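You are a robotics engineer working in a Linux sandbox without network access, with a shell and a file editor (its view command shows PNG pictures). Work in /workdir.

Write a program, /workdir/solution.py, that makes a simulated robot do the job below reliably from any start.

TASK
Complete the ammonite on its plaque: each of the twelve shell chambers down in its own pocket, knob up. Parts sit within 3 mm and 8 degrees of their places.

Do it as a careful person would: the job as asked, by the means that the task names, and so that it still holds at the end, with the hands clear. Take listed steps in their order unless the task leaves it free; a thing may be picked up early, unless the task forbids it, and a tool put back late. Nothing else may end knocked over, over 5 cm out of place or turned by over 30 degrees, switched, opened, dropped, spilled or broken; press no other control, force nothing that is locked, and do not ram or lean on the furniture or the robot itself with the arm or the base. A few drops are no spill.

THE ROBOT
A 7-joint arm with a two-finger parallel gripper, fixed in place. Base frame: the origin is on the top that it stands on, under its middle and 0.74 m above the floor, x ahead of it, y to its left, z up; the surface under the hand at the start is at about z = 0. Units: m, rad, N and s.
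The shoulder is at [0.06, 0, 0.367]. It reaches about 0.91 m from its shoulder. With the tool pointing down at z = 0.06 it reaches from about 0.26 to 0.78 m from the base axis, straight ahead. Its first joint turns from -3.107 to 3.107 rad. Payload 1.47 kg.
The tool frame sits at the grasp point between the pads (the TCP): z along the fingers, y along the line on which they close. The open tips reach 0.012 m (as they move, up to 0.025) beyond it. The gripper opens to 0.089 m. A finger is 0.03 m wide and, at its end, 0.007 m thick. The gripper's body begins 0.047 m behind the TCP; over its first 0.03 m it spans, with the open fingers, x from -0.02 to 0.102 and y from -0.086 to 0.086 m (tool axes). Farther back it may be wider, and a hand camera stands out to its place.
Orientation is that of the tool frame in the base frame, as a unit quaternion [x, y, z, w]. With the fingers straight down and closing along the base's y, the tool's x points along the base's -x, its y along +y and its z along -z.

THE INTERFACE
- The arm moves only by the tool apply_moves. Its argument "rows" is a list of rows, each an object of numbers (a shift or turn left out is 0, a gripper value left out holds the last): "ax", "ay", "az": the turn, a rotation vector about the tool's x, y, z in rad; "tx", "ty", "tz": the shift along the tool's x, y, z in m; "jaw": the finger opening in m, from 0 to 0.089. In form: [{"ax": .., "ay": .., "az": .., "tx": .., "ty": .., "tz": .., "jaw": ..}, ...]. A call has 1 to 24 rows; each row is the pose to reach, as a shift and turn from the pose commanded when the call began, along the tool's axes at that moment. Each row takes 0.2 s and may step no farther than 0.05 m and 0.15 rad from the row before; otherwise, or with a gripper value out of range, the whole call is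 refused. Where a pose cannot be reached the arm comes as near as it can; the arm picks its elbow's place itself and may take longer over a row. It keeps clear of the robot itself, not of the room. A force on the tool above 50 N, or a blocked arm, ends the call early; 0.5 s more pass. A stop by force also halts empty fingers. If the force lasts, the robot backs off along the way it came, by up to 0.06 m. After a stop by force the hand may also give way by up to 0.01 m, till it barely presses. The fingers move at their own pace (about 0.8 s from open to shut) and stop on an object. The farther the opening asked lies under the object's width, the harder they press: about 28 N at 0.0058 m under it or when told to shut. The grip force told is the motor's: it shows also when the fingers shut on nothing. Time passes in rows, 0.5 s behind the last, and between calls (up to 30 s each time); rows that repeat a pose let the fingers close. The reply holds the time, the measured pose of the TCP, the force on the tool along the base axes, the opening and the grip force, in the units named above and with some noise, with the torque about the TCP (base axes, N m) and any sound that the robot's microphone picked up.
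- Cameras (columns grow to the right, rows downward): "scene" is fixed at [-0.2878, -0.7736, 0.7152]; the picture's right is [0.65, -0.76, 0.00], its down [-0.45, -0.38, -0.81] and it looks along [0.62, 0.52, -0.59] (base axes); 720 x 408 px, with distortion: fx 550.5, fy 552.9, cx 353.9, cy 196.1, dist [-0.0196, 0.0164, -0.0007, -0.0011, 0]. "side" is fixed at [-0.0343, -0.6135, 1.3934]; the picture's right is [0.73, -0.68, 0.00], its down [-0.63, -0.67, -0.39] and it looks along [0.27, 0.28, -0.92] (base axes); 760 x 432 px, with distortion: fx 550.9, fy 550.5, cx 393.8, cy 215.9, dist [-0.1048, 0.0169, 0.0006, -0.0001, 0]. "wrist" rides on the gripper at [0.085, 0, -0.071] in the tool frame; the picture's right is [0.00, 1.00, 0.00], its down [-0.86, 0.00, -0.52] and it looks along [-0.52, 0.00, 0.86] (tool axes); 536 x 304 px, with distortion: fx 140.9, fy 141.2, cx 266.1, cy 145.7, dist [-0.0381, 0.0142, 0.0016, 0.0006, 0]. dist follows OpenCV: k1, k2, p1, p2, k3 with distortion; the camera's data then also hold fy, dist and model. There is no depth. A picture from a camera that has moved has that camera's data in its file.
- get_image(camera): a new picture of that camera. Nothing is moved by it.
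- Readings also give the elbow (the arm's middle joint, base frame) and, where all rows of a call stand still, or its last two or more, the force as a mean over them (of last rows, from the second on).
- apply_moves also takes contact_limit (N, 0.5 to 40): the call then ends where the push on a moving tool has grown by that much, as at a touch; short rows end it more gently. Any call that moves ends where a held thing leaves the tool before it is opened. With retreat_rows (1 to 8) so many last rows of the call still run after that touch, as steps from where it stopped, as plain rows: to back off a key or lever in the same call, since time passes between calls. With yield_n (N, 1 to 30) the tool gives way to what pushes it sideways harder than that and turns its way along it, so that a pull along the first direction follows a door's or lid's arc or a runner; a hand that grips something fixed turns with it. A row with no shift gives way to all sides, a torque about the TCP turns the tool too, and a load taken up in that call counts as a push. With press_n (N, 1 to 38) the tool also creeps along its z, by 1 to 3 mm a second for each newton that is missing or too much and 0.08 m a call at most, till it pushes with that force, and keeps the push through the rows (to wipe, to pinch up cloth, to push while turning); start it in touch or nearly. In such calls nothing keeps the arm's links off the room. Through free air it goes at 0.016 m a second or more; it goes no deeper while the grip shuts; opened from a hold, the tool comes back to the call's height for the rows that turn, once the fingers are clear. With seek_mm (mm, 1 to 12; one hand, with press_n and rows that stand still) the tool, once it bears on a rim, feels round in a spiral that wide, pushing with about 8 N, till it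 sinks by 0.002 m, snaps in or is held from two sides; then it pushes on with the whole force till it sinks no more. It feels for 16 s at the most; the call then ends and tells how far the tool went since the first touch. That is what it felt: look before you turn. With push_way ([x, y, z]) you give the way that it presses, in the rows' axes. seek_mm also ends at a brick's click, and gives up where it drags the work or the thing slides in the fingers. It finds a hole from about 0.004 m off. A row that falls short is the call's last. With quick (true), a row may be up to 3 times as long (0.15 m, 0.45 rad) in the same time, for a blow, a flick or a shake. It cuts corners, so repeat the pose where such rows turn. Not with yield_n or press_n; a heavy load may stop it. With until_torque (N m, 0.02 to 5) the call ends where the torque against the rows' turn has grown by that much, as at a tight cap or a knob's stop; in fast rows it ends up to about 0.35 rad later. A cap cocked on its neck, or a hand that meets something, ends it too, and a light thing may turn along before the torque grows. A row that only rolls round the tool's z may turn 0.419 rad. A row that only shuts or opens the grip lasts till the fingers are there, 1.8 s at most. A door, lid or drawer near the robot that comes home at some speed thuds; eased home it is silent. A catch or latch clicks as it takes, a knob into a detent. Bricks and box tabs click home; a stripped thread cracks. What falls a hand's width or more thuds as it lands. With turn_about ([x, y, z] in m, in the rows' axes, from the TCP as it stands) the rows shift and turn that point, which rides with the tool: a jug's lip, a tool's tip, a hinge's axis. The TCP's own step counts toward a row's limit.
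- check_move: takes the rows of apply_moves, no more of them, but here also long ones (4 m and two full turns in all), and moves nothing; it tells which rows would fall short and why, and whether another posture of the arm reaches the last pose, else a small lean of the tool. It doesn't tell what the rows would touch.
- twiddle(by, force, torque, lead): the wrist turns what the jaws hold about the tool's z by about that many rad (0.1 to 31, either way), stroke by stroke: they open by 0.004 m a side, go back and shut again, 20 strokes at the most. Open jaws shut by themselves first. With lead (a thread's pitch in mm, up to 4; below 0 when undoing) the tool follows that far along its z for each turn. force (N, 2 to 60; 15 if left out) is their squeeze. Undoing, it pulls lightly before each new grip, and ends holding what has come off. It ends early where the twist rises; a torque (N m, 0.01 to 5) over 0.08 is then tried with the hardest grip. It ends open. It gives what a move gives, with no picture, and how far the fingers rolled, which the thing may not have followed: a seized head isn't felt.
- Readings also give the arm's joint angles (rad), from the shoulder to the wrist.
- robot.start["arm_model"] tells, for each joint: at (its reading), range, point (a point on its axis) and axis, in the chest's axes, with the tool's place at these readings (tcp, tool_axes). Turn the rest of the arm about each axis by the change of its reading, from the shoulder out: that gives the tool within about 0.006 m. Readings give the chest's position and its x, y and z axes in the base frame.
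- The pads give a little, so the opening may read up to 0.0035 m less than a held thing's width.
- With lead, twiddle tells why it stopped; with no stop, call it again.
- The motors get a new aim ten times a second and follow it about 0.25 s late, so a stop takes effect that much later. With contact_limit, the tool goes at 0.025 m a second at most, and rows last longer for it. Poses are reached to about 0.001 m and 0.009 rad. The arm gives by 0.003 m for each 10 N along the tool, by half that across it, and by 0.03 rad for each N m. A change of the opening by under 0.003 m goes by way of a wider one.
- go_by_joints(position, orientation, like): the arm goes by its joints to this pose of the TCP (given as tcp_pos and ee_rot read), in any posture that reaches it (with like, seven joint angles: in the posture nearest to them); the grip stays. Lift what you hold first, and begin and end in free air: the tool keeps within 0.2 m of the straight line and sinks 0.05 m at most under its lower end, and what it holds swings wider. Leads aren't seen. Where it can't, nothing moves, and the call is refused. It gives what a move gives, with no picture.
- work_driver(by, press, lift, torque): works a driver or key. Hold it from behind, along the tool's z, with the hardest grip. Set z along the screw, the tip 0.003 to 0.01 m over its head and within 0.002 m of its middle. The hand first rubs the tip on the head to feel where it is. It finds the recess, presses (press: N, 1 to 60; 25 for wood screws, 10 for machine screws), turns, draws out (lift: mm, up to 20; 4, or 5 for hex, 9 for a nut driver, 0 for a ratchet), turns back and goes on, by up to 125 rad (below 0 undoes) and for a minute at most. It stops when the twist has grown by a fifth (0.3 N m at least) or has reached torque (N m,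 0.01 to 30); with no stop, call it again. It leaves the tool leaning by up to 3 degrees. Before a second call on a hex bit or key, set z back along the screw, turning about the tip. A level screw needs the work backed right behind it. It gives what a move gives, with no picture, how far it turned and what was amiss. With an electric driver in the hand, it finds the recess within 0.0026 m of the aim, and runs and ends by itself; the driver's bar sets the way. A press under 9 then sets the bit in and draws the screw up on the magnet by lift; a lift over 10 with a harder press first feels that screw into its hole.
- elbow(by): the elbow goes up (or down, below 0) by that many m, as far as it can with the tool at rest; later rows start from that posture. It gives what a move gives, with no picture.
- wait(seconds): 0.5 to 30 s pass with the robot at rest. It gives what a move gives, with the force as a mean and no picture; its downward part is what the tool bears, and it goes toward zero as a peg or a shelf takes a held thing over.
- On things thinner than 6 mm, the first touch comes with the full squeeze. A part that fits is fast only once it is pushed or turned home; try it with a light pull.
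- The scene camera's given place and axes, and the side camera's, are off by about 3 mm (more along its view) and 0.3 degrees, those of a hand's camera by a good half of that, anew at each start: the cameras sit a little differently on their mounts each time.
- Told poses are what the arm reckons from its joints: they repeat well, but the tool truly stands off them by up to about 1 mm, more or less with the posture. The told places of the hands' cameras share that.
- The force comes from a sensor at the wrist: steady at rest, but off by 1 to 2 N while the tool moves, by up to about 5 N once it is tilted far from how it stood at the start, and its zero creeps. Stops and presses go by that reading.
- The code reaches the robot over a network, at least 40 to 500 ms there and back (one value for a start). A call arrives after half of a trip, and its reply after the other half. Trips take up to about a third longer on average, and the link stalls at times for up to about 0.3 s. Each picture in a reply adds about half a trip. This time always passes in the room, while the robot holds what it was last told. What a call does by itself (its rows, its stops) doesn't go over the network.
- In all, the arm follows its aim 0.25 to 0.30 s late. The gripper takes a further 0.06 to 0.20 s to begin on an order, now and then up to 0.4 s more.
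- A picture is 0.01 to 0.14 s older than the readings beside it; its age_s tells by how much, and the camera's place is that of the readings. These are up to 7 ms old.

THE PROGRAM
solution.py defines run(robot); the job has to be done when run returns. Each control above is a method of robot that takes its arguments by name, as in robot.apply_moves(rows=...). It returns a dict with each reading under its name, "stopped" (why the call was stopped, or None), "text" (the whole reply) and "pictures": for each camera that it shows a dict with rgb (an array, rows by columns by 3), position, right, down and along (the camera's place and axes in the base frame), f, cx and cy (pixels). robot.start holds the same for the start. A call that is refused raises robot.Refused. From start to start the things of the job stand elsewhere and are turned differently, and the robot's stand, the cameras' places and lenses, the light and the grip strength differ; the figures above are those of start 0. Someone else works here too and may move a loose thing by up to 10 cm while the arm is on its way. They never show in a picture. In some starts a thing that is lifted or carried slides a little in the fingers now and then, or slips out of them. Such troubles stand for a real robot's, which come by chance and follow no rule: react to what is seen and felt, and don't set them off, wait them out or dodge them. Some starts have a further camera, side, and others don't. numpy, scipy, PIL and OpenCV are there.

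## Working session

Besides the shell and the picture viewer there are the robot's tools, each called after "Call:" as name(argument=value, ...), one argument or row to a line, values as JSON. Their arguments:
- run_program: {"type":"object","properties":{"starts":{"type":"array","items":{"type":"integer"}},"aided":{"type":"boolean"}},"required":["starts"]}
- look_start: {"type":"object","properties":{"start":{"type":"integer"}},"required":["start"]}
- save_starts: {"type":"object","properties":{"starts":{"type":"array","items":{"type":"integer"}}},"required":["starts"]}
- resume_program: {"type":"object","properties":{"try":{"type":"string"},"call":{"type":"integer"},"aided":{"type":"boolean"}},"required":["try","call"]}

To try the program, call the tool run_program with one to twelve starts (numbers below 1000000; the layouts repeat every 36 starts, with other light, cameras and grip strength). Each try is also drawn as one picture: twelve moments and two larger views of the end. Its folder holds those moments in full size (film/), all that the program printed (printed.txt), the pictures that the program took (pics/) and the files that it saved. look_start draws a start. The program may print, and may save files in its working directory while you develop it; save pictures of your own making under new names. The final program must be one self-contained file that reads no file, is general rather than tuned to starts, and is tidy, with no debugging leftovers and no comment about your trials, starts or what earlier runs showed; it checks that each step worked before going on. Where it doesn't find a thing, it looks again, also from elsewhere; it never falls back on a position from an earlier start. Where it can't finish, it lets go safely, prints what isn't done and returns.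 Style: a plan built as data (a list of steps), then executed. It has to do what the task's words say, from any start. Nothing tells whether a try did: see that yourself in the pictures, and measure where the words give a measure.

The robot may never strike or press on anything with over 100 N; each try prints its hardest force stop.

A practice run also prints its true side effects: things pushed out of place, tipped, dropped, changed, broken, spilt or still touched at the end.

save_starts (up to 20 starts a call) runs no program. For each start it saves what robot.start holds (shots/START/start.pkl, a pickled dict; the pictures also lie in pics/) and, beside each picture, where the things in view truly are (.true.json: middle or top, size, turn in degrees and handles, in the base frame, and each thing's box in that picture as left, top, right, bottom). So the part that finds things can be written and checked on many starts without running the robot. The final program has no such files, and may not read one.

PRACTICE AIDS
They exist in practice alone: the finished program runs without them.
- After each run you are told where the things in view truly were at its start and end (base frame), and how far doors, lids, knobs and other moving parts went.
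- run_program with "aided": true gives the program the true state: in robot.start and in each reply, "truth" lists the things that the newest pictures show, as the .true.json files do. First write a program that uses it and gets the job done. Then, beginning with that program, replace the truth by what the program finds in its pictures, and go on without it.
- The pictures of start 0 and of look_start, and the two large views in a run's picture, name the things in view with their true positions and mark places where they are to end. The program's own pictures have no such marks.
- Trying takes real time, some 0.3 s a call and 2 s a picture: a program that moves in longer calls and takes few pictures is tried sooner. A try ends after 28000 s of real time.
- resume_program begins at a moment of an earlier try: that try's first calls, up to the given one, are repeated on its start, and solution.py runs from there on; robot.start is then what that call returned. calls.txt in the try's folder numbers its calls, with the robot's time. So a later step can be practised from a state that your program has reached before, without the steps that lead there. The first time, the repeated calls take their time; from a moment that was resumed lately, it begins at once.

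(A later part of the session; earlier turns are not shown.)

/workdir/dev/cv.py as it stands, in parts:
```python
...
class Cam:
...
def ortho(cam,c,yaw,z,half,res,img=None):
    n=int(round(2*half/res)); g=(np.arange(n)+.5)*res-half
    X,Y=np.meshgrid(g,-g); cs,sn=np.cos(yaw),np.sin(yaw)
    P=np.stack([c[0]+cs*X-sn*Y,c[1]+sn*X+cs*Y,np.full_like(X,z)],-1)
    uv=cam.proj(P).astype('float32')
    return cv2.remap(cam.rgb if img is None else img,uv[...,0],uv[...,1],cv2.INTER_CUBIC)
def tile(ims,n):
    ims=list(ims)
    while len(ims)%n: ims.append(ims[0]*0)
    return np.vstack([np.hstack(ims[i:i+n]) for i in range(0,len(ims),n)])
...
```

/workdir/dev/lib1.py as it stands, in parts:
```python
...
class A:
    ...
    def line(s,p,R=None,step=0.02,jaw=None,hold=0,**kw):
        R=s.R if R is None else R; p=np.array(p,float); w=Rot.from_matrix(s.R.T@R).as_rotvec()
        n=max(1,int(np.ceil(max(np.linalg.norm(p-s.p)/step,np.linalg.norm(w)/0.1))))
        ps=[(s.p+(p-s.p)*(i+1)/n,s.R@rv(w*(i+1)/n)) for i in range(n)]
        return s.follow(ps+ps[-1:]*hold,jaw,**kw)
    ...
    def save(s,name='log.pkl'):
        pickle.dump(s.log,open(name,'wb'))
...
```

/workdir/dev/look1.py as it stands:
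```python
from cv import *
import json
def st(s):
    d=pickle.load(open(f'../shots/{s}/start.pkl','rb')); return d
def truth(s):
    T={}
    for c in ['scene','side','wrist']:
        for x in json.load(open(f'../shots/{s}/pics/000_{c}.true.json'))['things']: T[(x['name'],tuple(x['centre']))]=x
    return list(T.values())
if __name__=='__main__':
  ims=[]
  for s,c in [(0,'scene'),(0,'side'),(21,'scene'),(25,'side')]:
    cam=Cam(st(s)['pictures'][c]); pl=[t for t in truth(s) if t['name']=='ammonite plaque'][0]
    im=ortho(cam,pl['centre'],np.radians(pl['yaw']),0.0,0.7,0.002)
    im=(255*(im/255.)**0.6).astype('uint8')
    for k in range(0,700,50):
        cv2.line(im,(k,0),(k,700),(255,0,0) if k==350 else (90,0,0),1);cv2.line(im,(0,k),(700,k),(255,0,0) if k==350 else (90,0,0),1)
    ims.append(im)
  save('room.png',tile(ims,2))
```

View /workdir/view/pcs3.png

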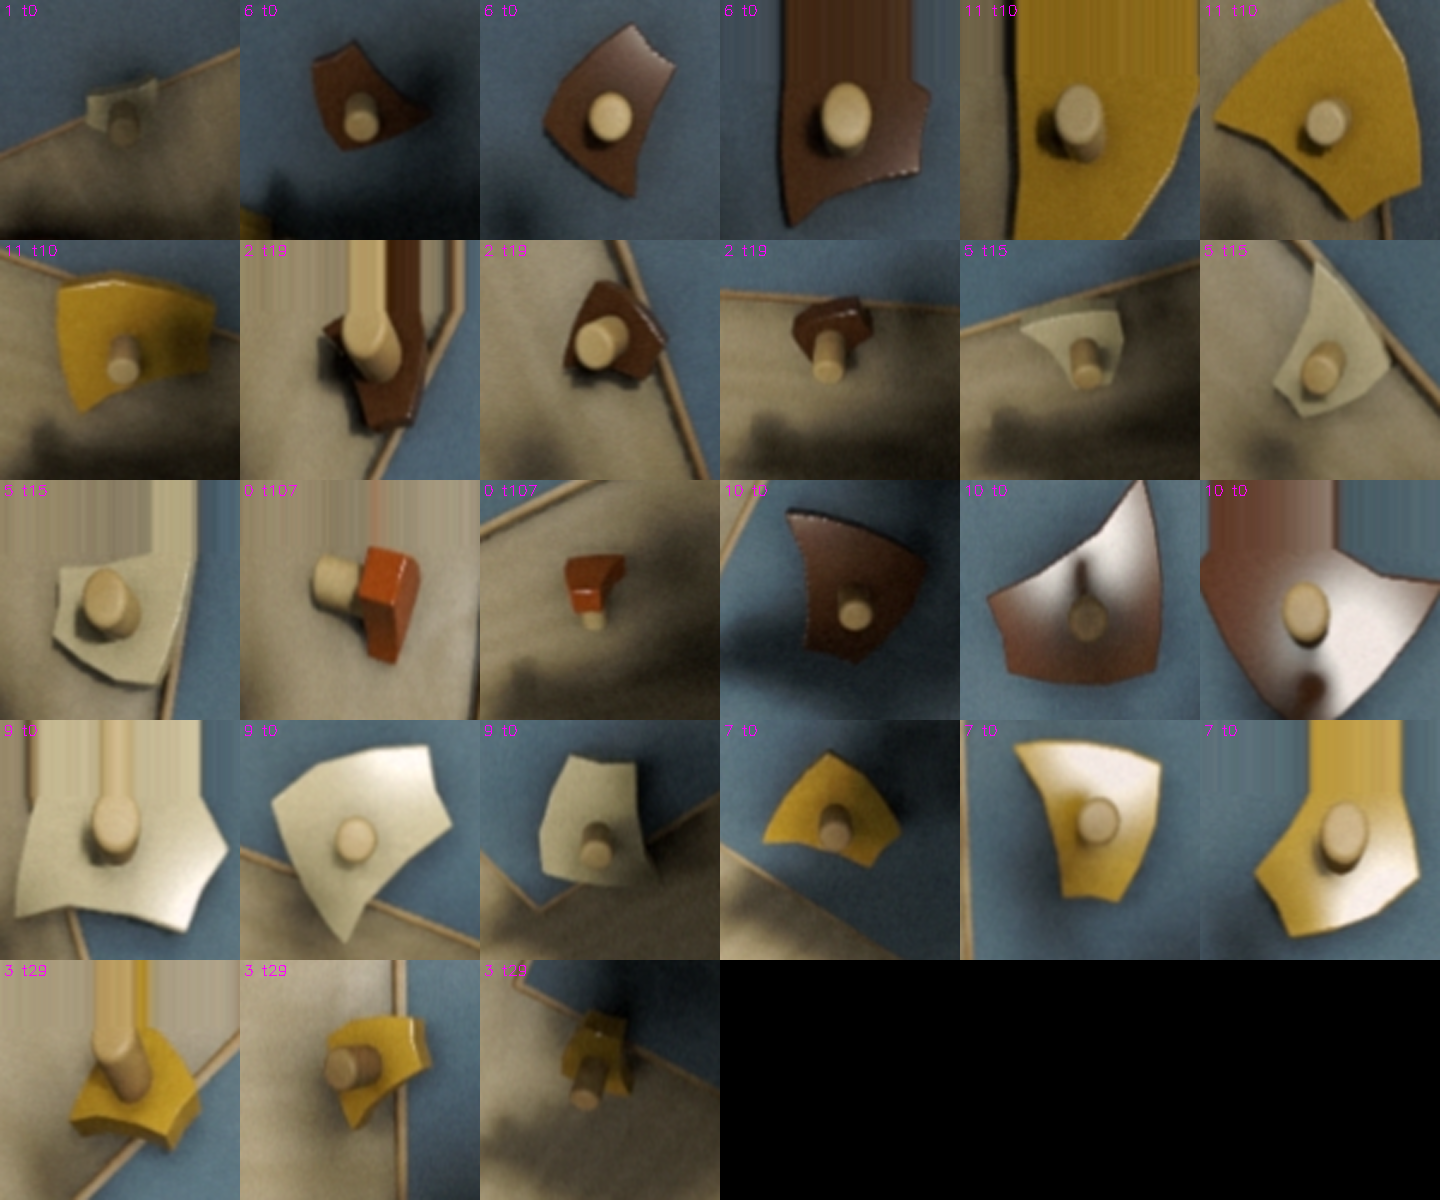

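View /workdir/view/pcs20.png

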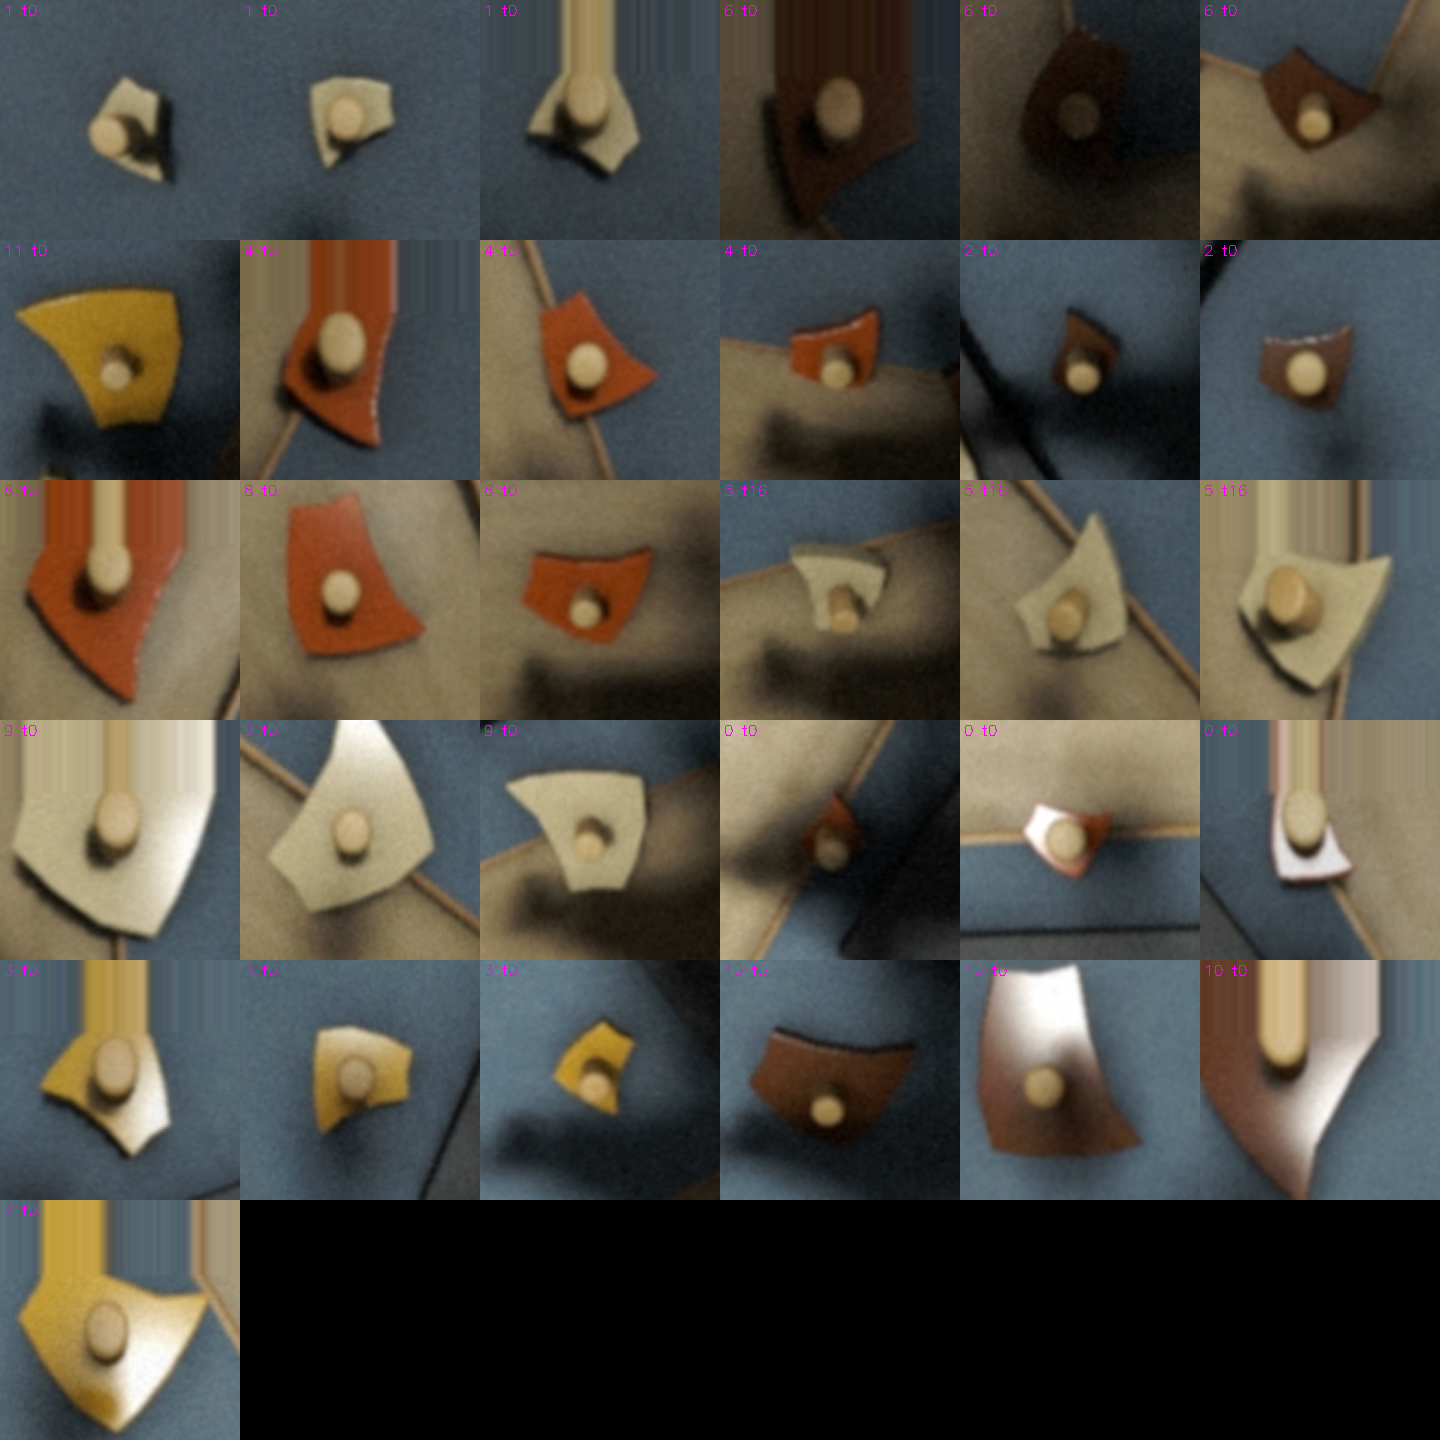

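View /workdir/view/sv3.png

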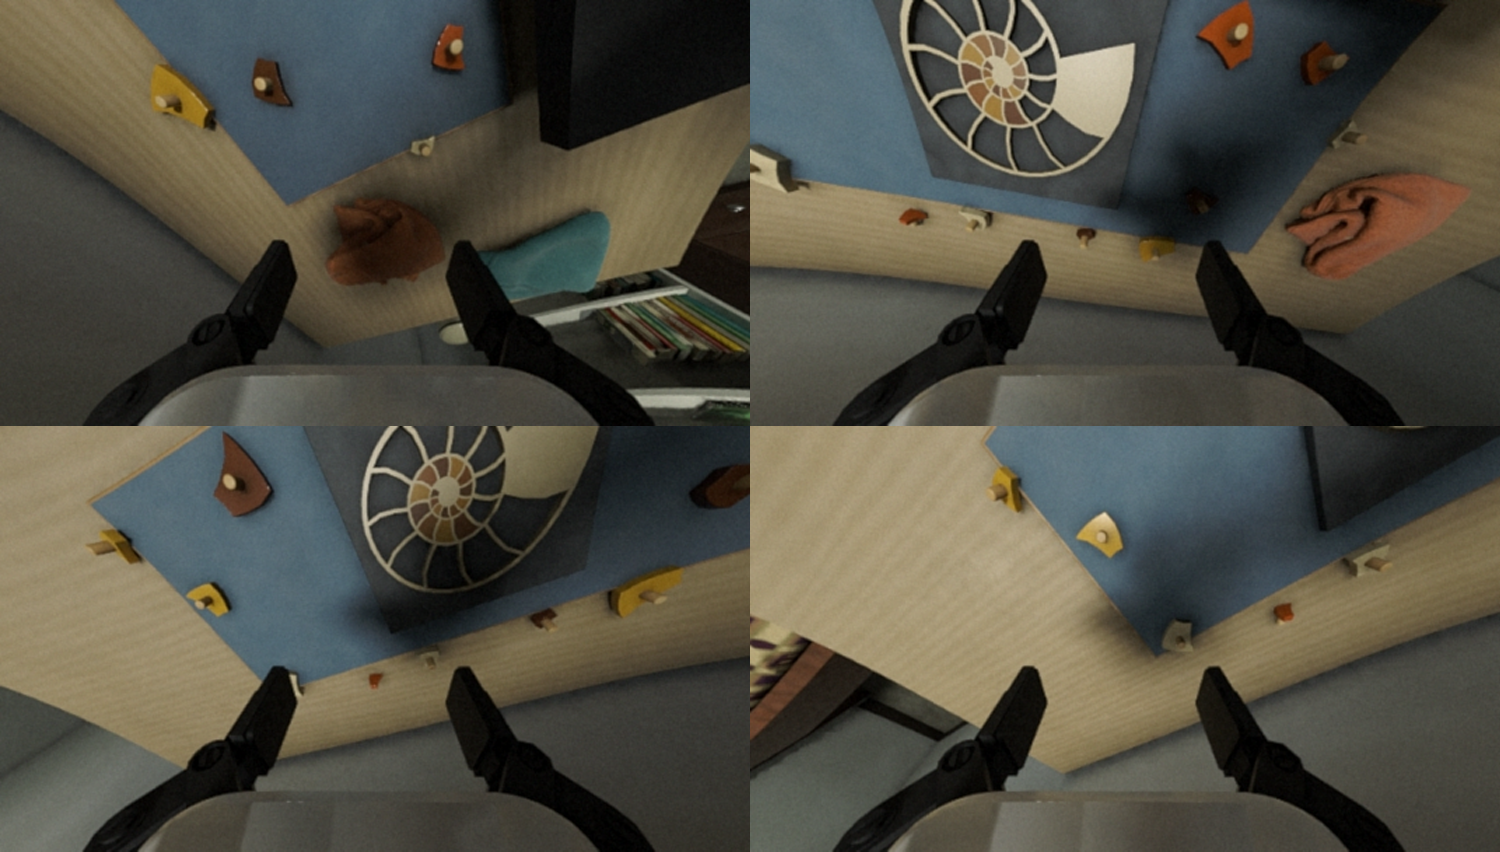

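```bash
cd /workdir/dev; cat > look4.py <<'E'
from cv import *
from lib1 import plaque
L=pickle.load(open(f'../runs/004_start0/log.pkl','rb'))
ls=[l for l in L if l['tag']=='plaque']
ims=[ortho(Cam(l['pic']),(0.285,-0.2),-np.pi/2,0.031,0.13,0.0002) for l in (ls[9],)]
im=ims[0].copy(); im=(255*(im/255.)**0.7).astype('uint8')
for k in range(50,1300,100):
    cv2.line(im,(k,0),(k,1300),(255,0,0) if k==650 else (140,0,0),1);cv2.line(im,(0,k),(1300,k),(255,0,0) if k==650 else (140,0,0),1)
save('plbig.png',im)
E
python3 look4.py
```

```text
(no output)
```

View /workdir/view/plbig.png

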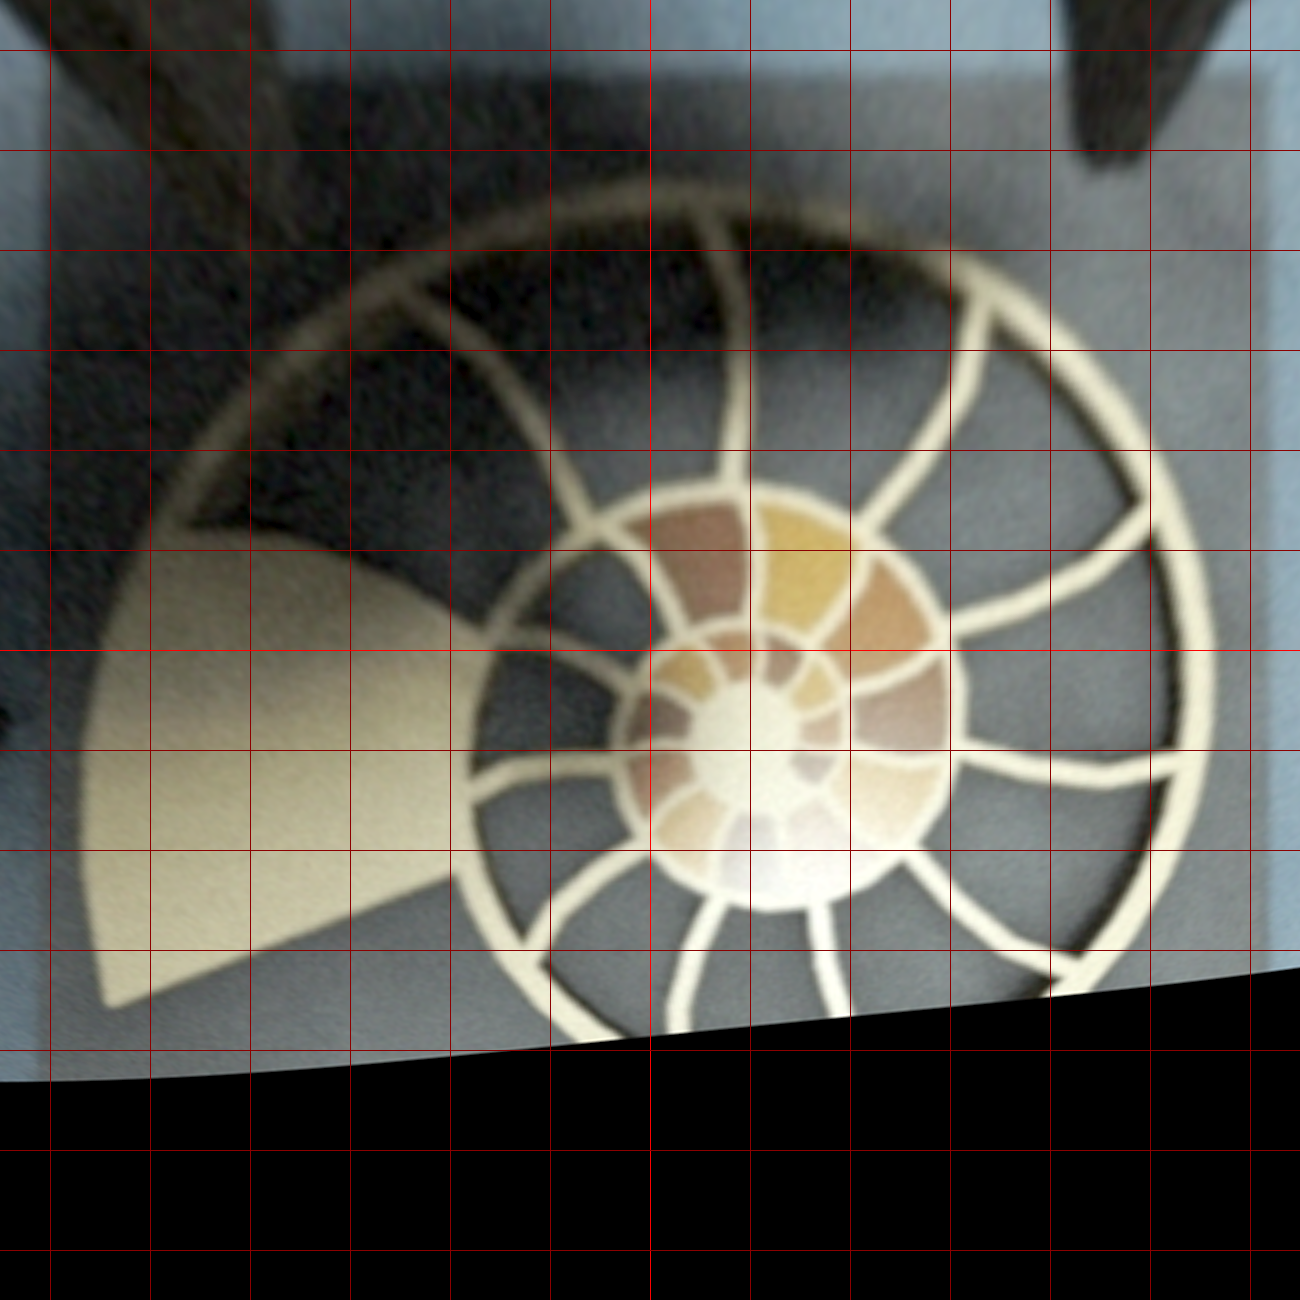

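```bash
cd /workdir/dev; cat > avg.py <<'E'
from cv import *
from lib1 import plaque
POS={'004_start0':(0.285,-0.2,-90),'005_start3':(0.285,-0.2,-90),'005_start20':(0.285,-0.35,-90),'005_start28':(0.35,0.285,0)}
res=0.0004;half=0.125;n=int(2*half/res)
def norm(im):
    g=im.astype('float32').mean(2)+4
    m=cv2.GaussianBlur(cv2.dilate(cv2.GaussianBlur(g,(0,0),2),np.ones((41,41))),(0,0),10)
    return g/m,m
views=[]
for r,(x,y,a) in POS.items():
    for l in pickle.load(open(f'../runs/{r}/log.pkl','rb')):
        if l['tag'].startswith('plaque'):
            c=Cam(l['pic']); im=ortho(c,(x,y),np.radians(a),0.031,half,res)
            mk=np.zeros(c.rgb.shape[:2],'uint8'); mk[2:160,2:-2]=255
            m=ortho(c,(x,y),np.radians(a),0.031,half,res,mk)>200
            vv=ortho(c,(x,y),np.radians(a),0.031,half,res,np.repeat(np.arange(304,dtype='float32')[:,None],536,1))
            g,b=norm(im); m=cv2.erode(m.astype('uint8'),np.ones((9,9)))
            views.append([g,m,(np.minimum(b,150)/150)**2*m*np.exp(-vv/50)*(0.1/(c.C[2]-0.03))**2,np.eye(3,dtype='float32')])
for it in range(3):
    S=0;W=1e-9
    for g,m,w,H in views:
        f=lambda a:cv2.warpPerspective(a.astype('float32'),H,(n,n),flags=cv2.INTER_LINEAR|cv2.WARP_INVERSE_MAP)
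        S=S+f(g*w);W=W+f(w)
    T=(S/W).astype('float32')
    if it==2: break
    for v in views:
        try: cc,v[3]=cv2.findTransformECC(T,v[0].astype('float32'),v[3].copy(),cv2.MOTION_HOMOGRAPHY,(3,30,1e-4),v[1],3)
        except Exception as e: v[2]=v[2]*0
np.save('T.npy',T)
im=cv2.resize(np.clip(T*240,0,255).astype('uint8'),None,fx=2.4,fy=2.4,interpolation=cv2.INTER_CUBIC)
save('T.png',im[150:1350,:])
E
python3 avg.py
```

```text
(no output)
```

View /workdir/view/T.png

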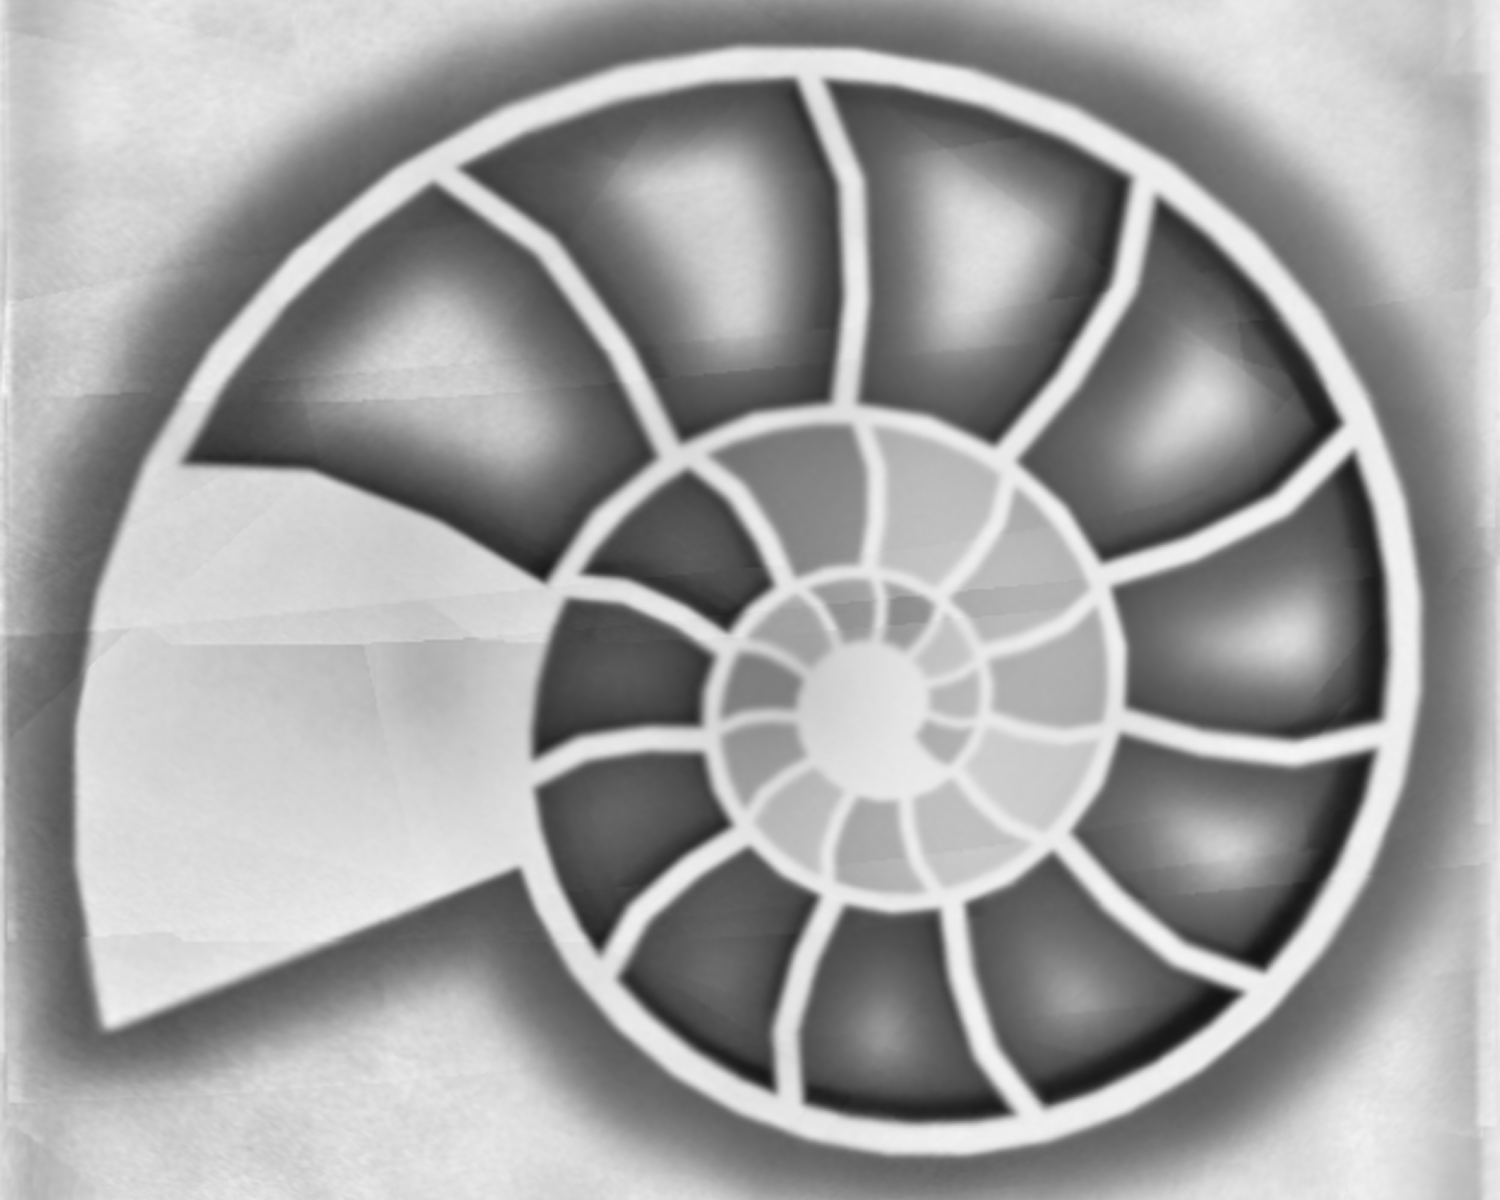

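```bash
cd /workdir/dev; cat > geo.py <<'E'
import numpy as np
def chamber(k,p):
    """centre-line polygon, counter-clockwise: lower septum (in->out), outer arc, upper septum (out->in), inner arc"""
    def sept(k):
        R=p['R0']*p['g']**k; th=p['th0']+k*p['dth']
        return np.array([[R*p['r0'],th+p['d0']],[R*p['r1'],th+p['d1']],[R*p['r2'],th+p['d2']],[R,th]])
    a,b=sept(k),sept(k+1)
    mid=lambda u,v,t,f:[f*u[0]*(v[0]/u[0])**t,u[1]+(v[1]-u[1])*t]
    pts=np.array([*a,mid(a[3],b[3],1/3,p['ao']),mid(a[3],b[3],2/3,p['ao']),*b[::-1],mid(a[0],b[0],.5,p['ai'])])
    return np.stack([p['cx']+pts[:,0]*np.cos(pts[:,1]),p['cy']+pts[:,0]*np.sin(pts[:,1])],1)
def inset(P,w):
    e=np.roll(P,-1,0)-P; e/=np.linalg.norm(e,axis=1)[:,None]; n=np.stack([-e[:,1],e[:,0]],1)
    w=np.broadcast_to(w,len(P)); d=(n*P).sum(1)+w
    A=np.stack([np.roll(n,1,0),n],1); b=np.stack([np.roll(d,1),d],1)
    return np.linalg.solve(A,b[...,None])[...,0]
def pocket(k,p):
    return inset(chamber(k,p),np.array([p['ws']]*3+[p['wo']]*3+[p['ws']]*3+[p['wi']]*2))
P0=dict(cx=0.0205,cy=-0.019,th0=np.radians(126),dth=np.radians(32.7),R0=0.0515,g=2.2**(1/11),r0=0.455,r1=0.636,r2=0.818,d0=0.0,d1=-0.04,d2=-0.06,ao=1,ai=1,ws=0.002,wo=0.002,wi=0.002)
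E
cat > fitT.py <<'E'
from cv import *; from geo import *
from scipy.optimize import least_squares
from scipy.ndimage import map_coordinates
T=np.load('T.npy'); res=0.0004; half=0.125
def px(P): return np.stack([(P[...,0]+half)/res-.5,(half-P[...,1])/res-.5],-1)
keys=list(P0); x=np.array([P0[k] for k in keys])
ts=np.array([.25,.4,.6,.75])
def pts(x):
    p=dict(zip(keys,x)); Q=[];N=[]
    for k in range(12):
        P=pocket(k,p); e=np.roll(P,-1,0)-P; n=np.stack([-e[:,1],e[:,0]],1)/np.linalg.norm(e,axis=1)[:,None]
        Q.append(P[:,None]+ts[None,:,None]*e[:,None]); N.append(np.repeat(n[:,None],len(ts),1))
    return np.array(Q),np.array(N)
for L in [.004,.003,.002,.0015,.001,.001]:
    Q,N=pts(x); s=np.arange(-L,L,0.00005)
    uv=px(Q[...,None,:]+s[:,None]*N[...,None,:]); v=map_coordinates(T,[uv[...,1],uv[...,0]],order=3)
    g=-(v[...,8:]-v[...,:-8]); off=s[4:-4][g.argmax(-1)]; X=Q+off[...,None]*N
    f=lambda x:(((pts(x)[0]-X)*N).sum(-1)).ravel()*1000
    r=least_squares(f,x,loss='soft_l1',f_scale=0.2,x_scale=np.where(np.abs(x)<0.1,0.001,0.01)); x=r.x
    print(L,np.sqrt(np.mean(r.fun**2)))
p=dict(zip(keys,x)); print({k:round(float(v),5) for k,v in p.items()},np.degrees([p['th0'],p['dth']]),p['g']**(2*np.pi/p['dth']),1/p['r0'])
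print(np.round(r.fun.reshape(12,11,4).mean(2),2)); print(np.round(r.fun.reshape(12,11,4).mean(0),2))
pickle.dump(p,open('p0.pkl','wb'))
for k in range(12): print(k,np.round(np.ptp(pocket(k,p),axis=0)*1000,1))
im=cv2.resize(np.clip(T*240,0,255).astype('uint8'),None,fx=2.4,fy=2.4,interpolation=cv2.INTER_CUBIC); im=np.dstack([im]*3)
for k in range(12): cv2.polylines(im,[np.round(((px(pocket(k,p))+.5)*2.4-.5)*16).astype('int32')],True,(255,0,0),1,cv2.LINE_AA,4)
save('T.png',im[150:1350])
E
python3 fitT.py
```

```text
0.004 0.39974035555839094
0.003 0.20893881884989748
0.002 0.2054466293791305
0.0015 0.2071013410274723
0.001 0.20486695667524865
0.001 0.20466899445014256
{'cx': 0.0209, 'cy': -0.01752, 'th0': 2.19548, 'dth': 0.57624, 'R0': 0.05055, 'g': 1.07686, 'r0': 0.45441, 'r1': 0.64603, 'r2': 0.83097, 'd0': 0.00967, 'd1': -0.05943, 'd2': -0.0592, 'ao': 1.00063, 'ai': 0.99966, 'ws': 0.0021, 'wo': 0.00029, 'wi': 0.00289} [125.79182818  33.01623839] 2.2420231963421378 2.200670032290134
[[-0.26 -0.2  -0.06  0.05  0.2   0.34 -0.12  0.15  0.19 -0.15 -0.09]
 [-0.04  0.07  0.22  0.23  0.14  0.19 -0.22 -0.    0.07 -0.13 -0.13]
 [-0.05  0.06  0.2   0.14 -0.01 -0.05 -0.15 -0.11 -0.07 -0.01  0.01]
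 [ 0.11  0.1   0.04 -0.16 -0.29 -0.23  0.15  0.15  0.13  0.27  0.15]
 [-0.08 -0.1  -0.15 -0.21 -0.25 -0.19  0.16  0.13  0.22  0.1   0.19]
 [-0.13 -0.14 -0.24 -0.04 -0.    0.06  0.05  0.15  0.29  0.    0.04]
 [-0.22 -0.15 -0.1   0.07 -0.04 -0.05 -0.16 -0.17 -0.07 -0.16 -0.06]
 [ 0.13  0.13  0.08 -0.01 -0.01  0.   -0.29 -0.25 -0.17 -0.05 -0.15]
 [ 0.26  0.32  0.32  0.07  0.09 -0.1  -0.34 -0.3  -0.2   0.13  0.03]
 [ 0.29  0.29  0.16 -0.19 -0.34 -0.25  0.36  0.05 -0.03  0.2   0.19]
 [ 0.03 -0.06 -0.33 -0.19 -0.18  0.24  0.35  0.19  0.07 -0.02  0.13]
 [-0.06 -0.13 -0.23  0.45  0.64  0.68 -0.04 -0.02 -0.04 -0.4  -0.19]]
[[-0.01 -0.02  0.02  0.01]
 [ 0.02  0.02  0.02 -0.  ]
 [ 0.01 -0.   -0.01 -0.03]
 [-0.05  0.02  0.07  0.02]
 [-0.1   0.03  0.13 -0.08]
 [ 0.02  0.13  0.06 -0.  ]
 [-0.05 -0.03  0.    0.01]
 [-0.03 -0.    0.01  0.01]
 [ 0.02  0.04  0.03  0.04]
 [-0.03  0.   -0.03 -0.02]
 [ 0.01  0.02  0.    0.01]]
0 [32.6 27.6]
1 [30.7 27.1]
2 [33.1 34.5]
3 [33.8 41.6]
4 [36.5 36.8]
5 [47.  43.1]
6 [51.5 40.1]
7 [46.8 48.9]
8 [54.6 62. ]
9 [51.3 61.6]
10 [64.2 61.5]
11 [79.4 67.2]
```

View /workdir/view/T.png

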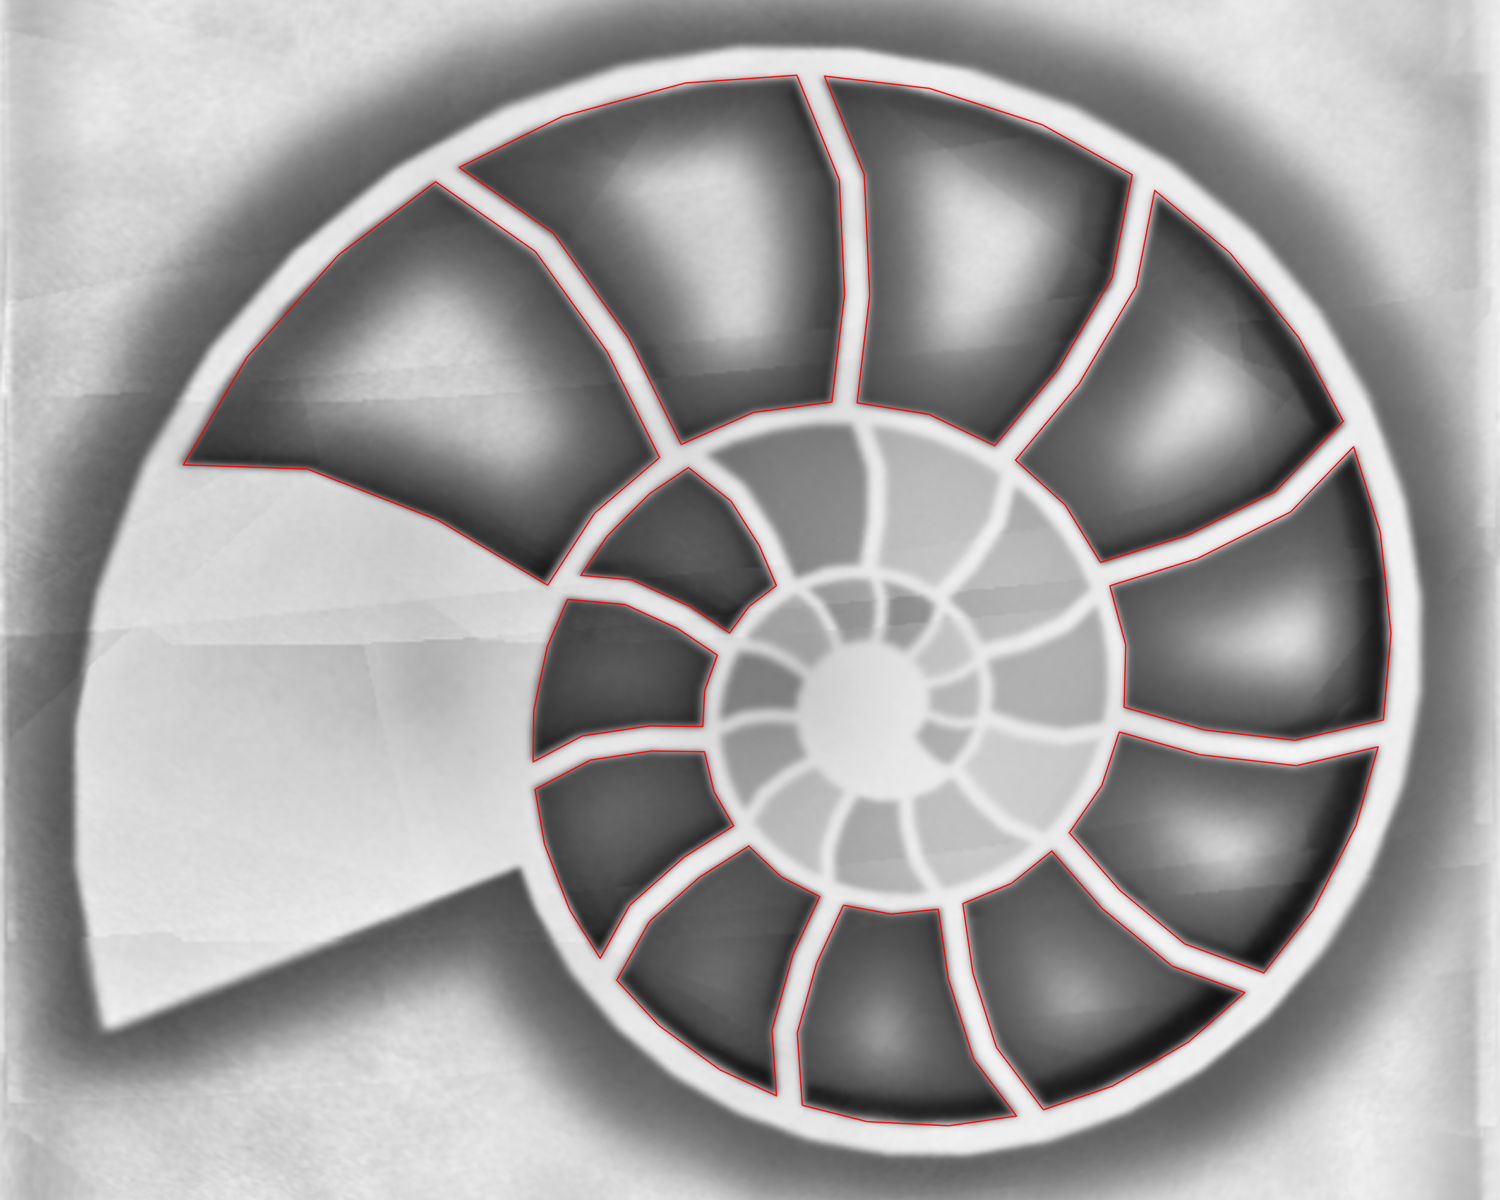

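```bash
cd /workdir/dev; cat > mount.py <<'E'
from look1 import *
ims=[]
for s in range(12):
    d=st(s); p=d['pictures']['wrist']; c=Cam(p); R=Rot.from_quat(d['ee_rot']).as_matrix()
    print(s,np.round(R.T@(c.C-d['tcp_pos'])*1000,1),np.round(Rot.from_matrix(R.T@c.R.T).as_euler('xyz',degrees=True),2),p['f'],p['fy'],p['cx'],p['cy'],p['dist'])
    im=cv2.resize(p['rgb'][160:280,180:360],None,fx=2.6,fy=2.6,interpolation=cv2.INTER_CUBIC)
    for x in (52,400): cv2.line(im,(x,0),(x,312),(255,0,0))
    cv2.line(im,(0,30),(500,30),(255,0,0))
    ims.append(im)
save('fing.png',tile(ims,3),0.6)
E
python3 mount.py
```

```text
0 [ 85.6   1.1 -70.9] [-3.115e+01 -1.000e-02  8.998e+01] 140.9 141.2 266.1 145.7 [-0.0381  0.0142  0.0016  0.0006  0.    ]
1 [ 85.   -0.7 -70.8] [-3.112e+01  4.000e-02  8.995e+01] 140.9 141.2 266.1 145.7 [-0.0381  0.0142  0.0016  0.0006  0.    ]
2 [ 84.9  -0.4 -71. ] [-3.106e+01 -1.000e-02  8.996e+01] 140.9 141.2 266.1 145.7 [-0.0381  0.0142  0.0016  0.0006  0.    ]
3 [ 85.8   0.1 -70.9] [-3.105e+01 -7.000e-02  8.992e+01] 140.9 141.2 266.1 145.7 [-0.0381  0.0142  0.0016  0.0006  0.    ]
4 [ 84.3   0.2 -70.6] [-3.118e+01 -6.000e-02  8.994e+01] 140.9 141.2 266.1 145.7 [-0.0381  0.0142  0.0016  0.0006  0.    ]
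5 [ 84.1  -0.  -71. ] [-3.118e+01  3.000e-02  9.000e+01] 140.9 141.2 266.1 145.7 [-0.0381  0.0142  0.0016  0.0006  0.    ]
6 [ 85.    1.2 -70.8] [-3.11e+01  3.00e-02  9.00e+01] 140.9 141.2 266.1 145.7 [-0.0381  0.0142  0.0016  0.0006  0.    ]
7 [ 85.    0.9 -71.3] [-3.102e+01 -5.000e-02  8.999e+01] 140.9 141.2 266.1 145.7 [-0.0381  0.0142  0.0016  0.0006  0.    ]
8 [ 84.2  -0.6 -70.9] [-3.120e+01 -8.000e-02  8.994e+01] 140.9 141.2 266.1 145.7 [-0.0381  0.0142  0.0016  0.0006  0.    ]
9 [ 84.2  -0.6 -71.1] [-3.118e+01  4.000e-02  9.002e+01] 140.9 141.2 266.1 145.7 [-0.0381  0.0142  0.0016  0.0006  0.    ]
10 [ 84.2  -0.1 -71.2] [-31.2    0.    90.04] 140.9 141.2 266.1 145.7 [-0.0381  0.0142  0.0016  0.0006  0.    ]
11 [ 85.   -0.8 -71.2] [-3.110e+01  7.000e-02  8.987e+01] 140.9 141.2 266.1 145.7 [-0.0381  0.0142  0.0016  0.0006  0.    ]
```

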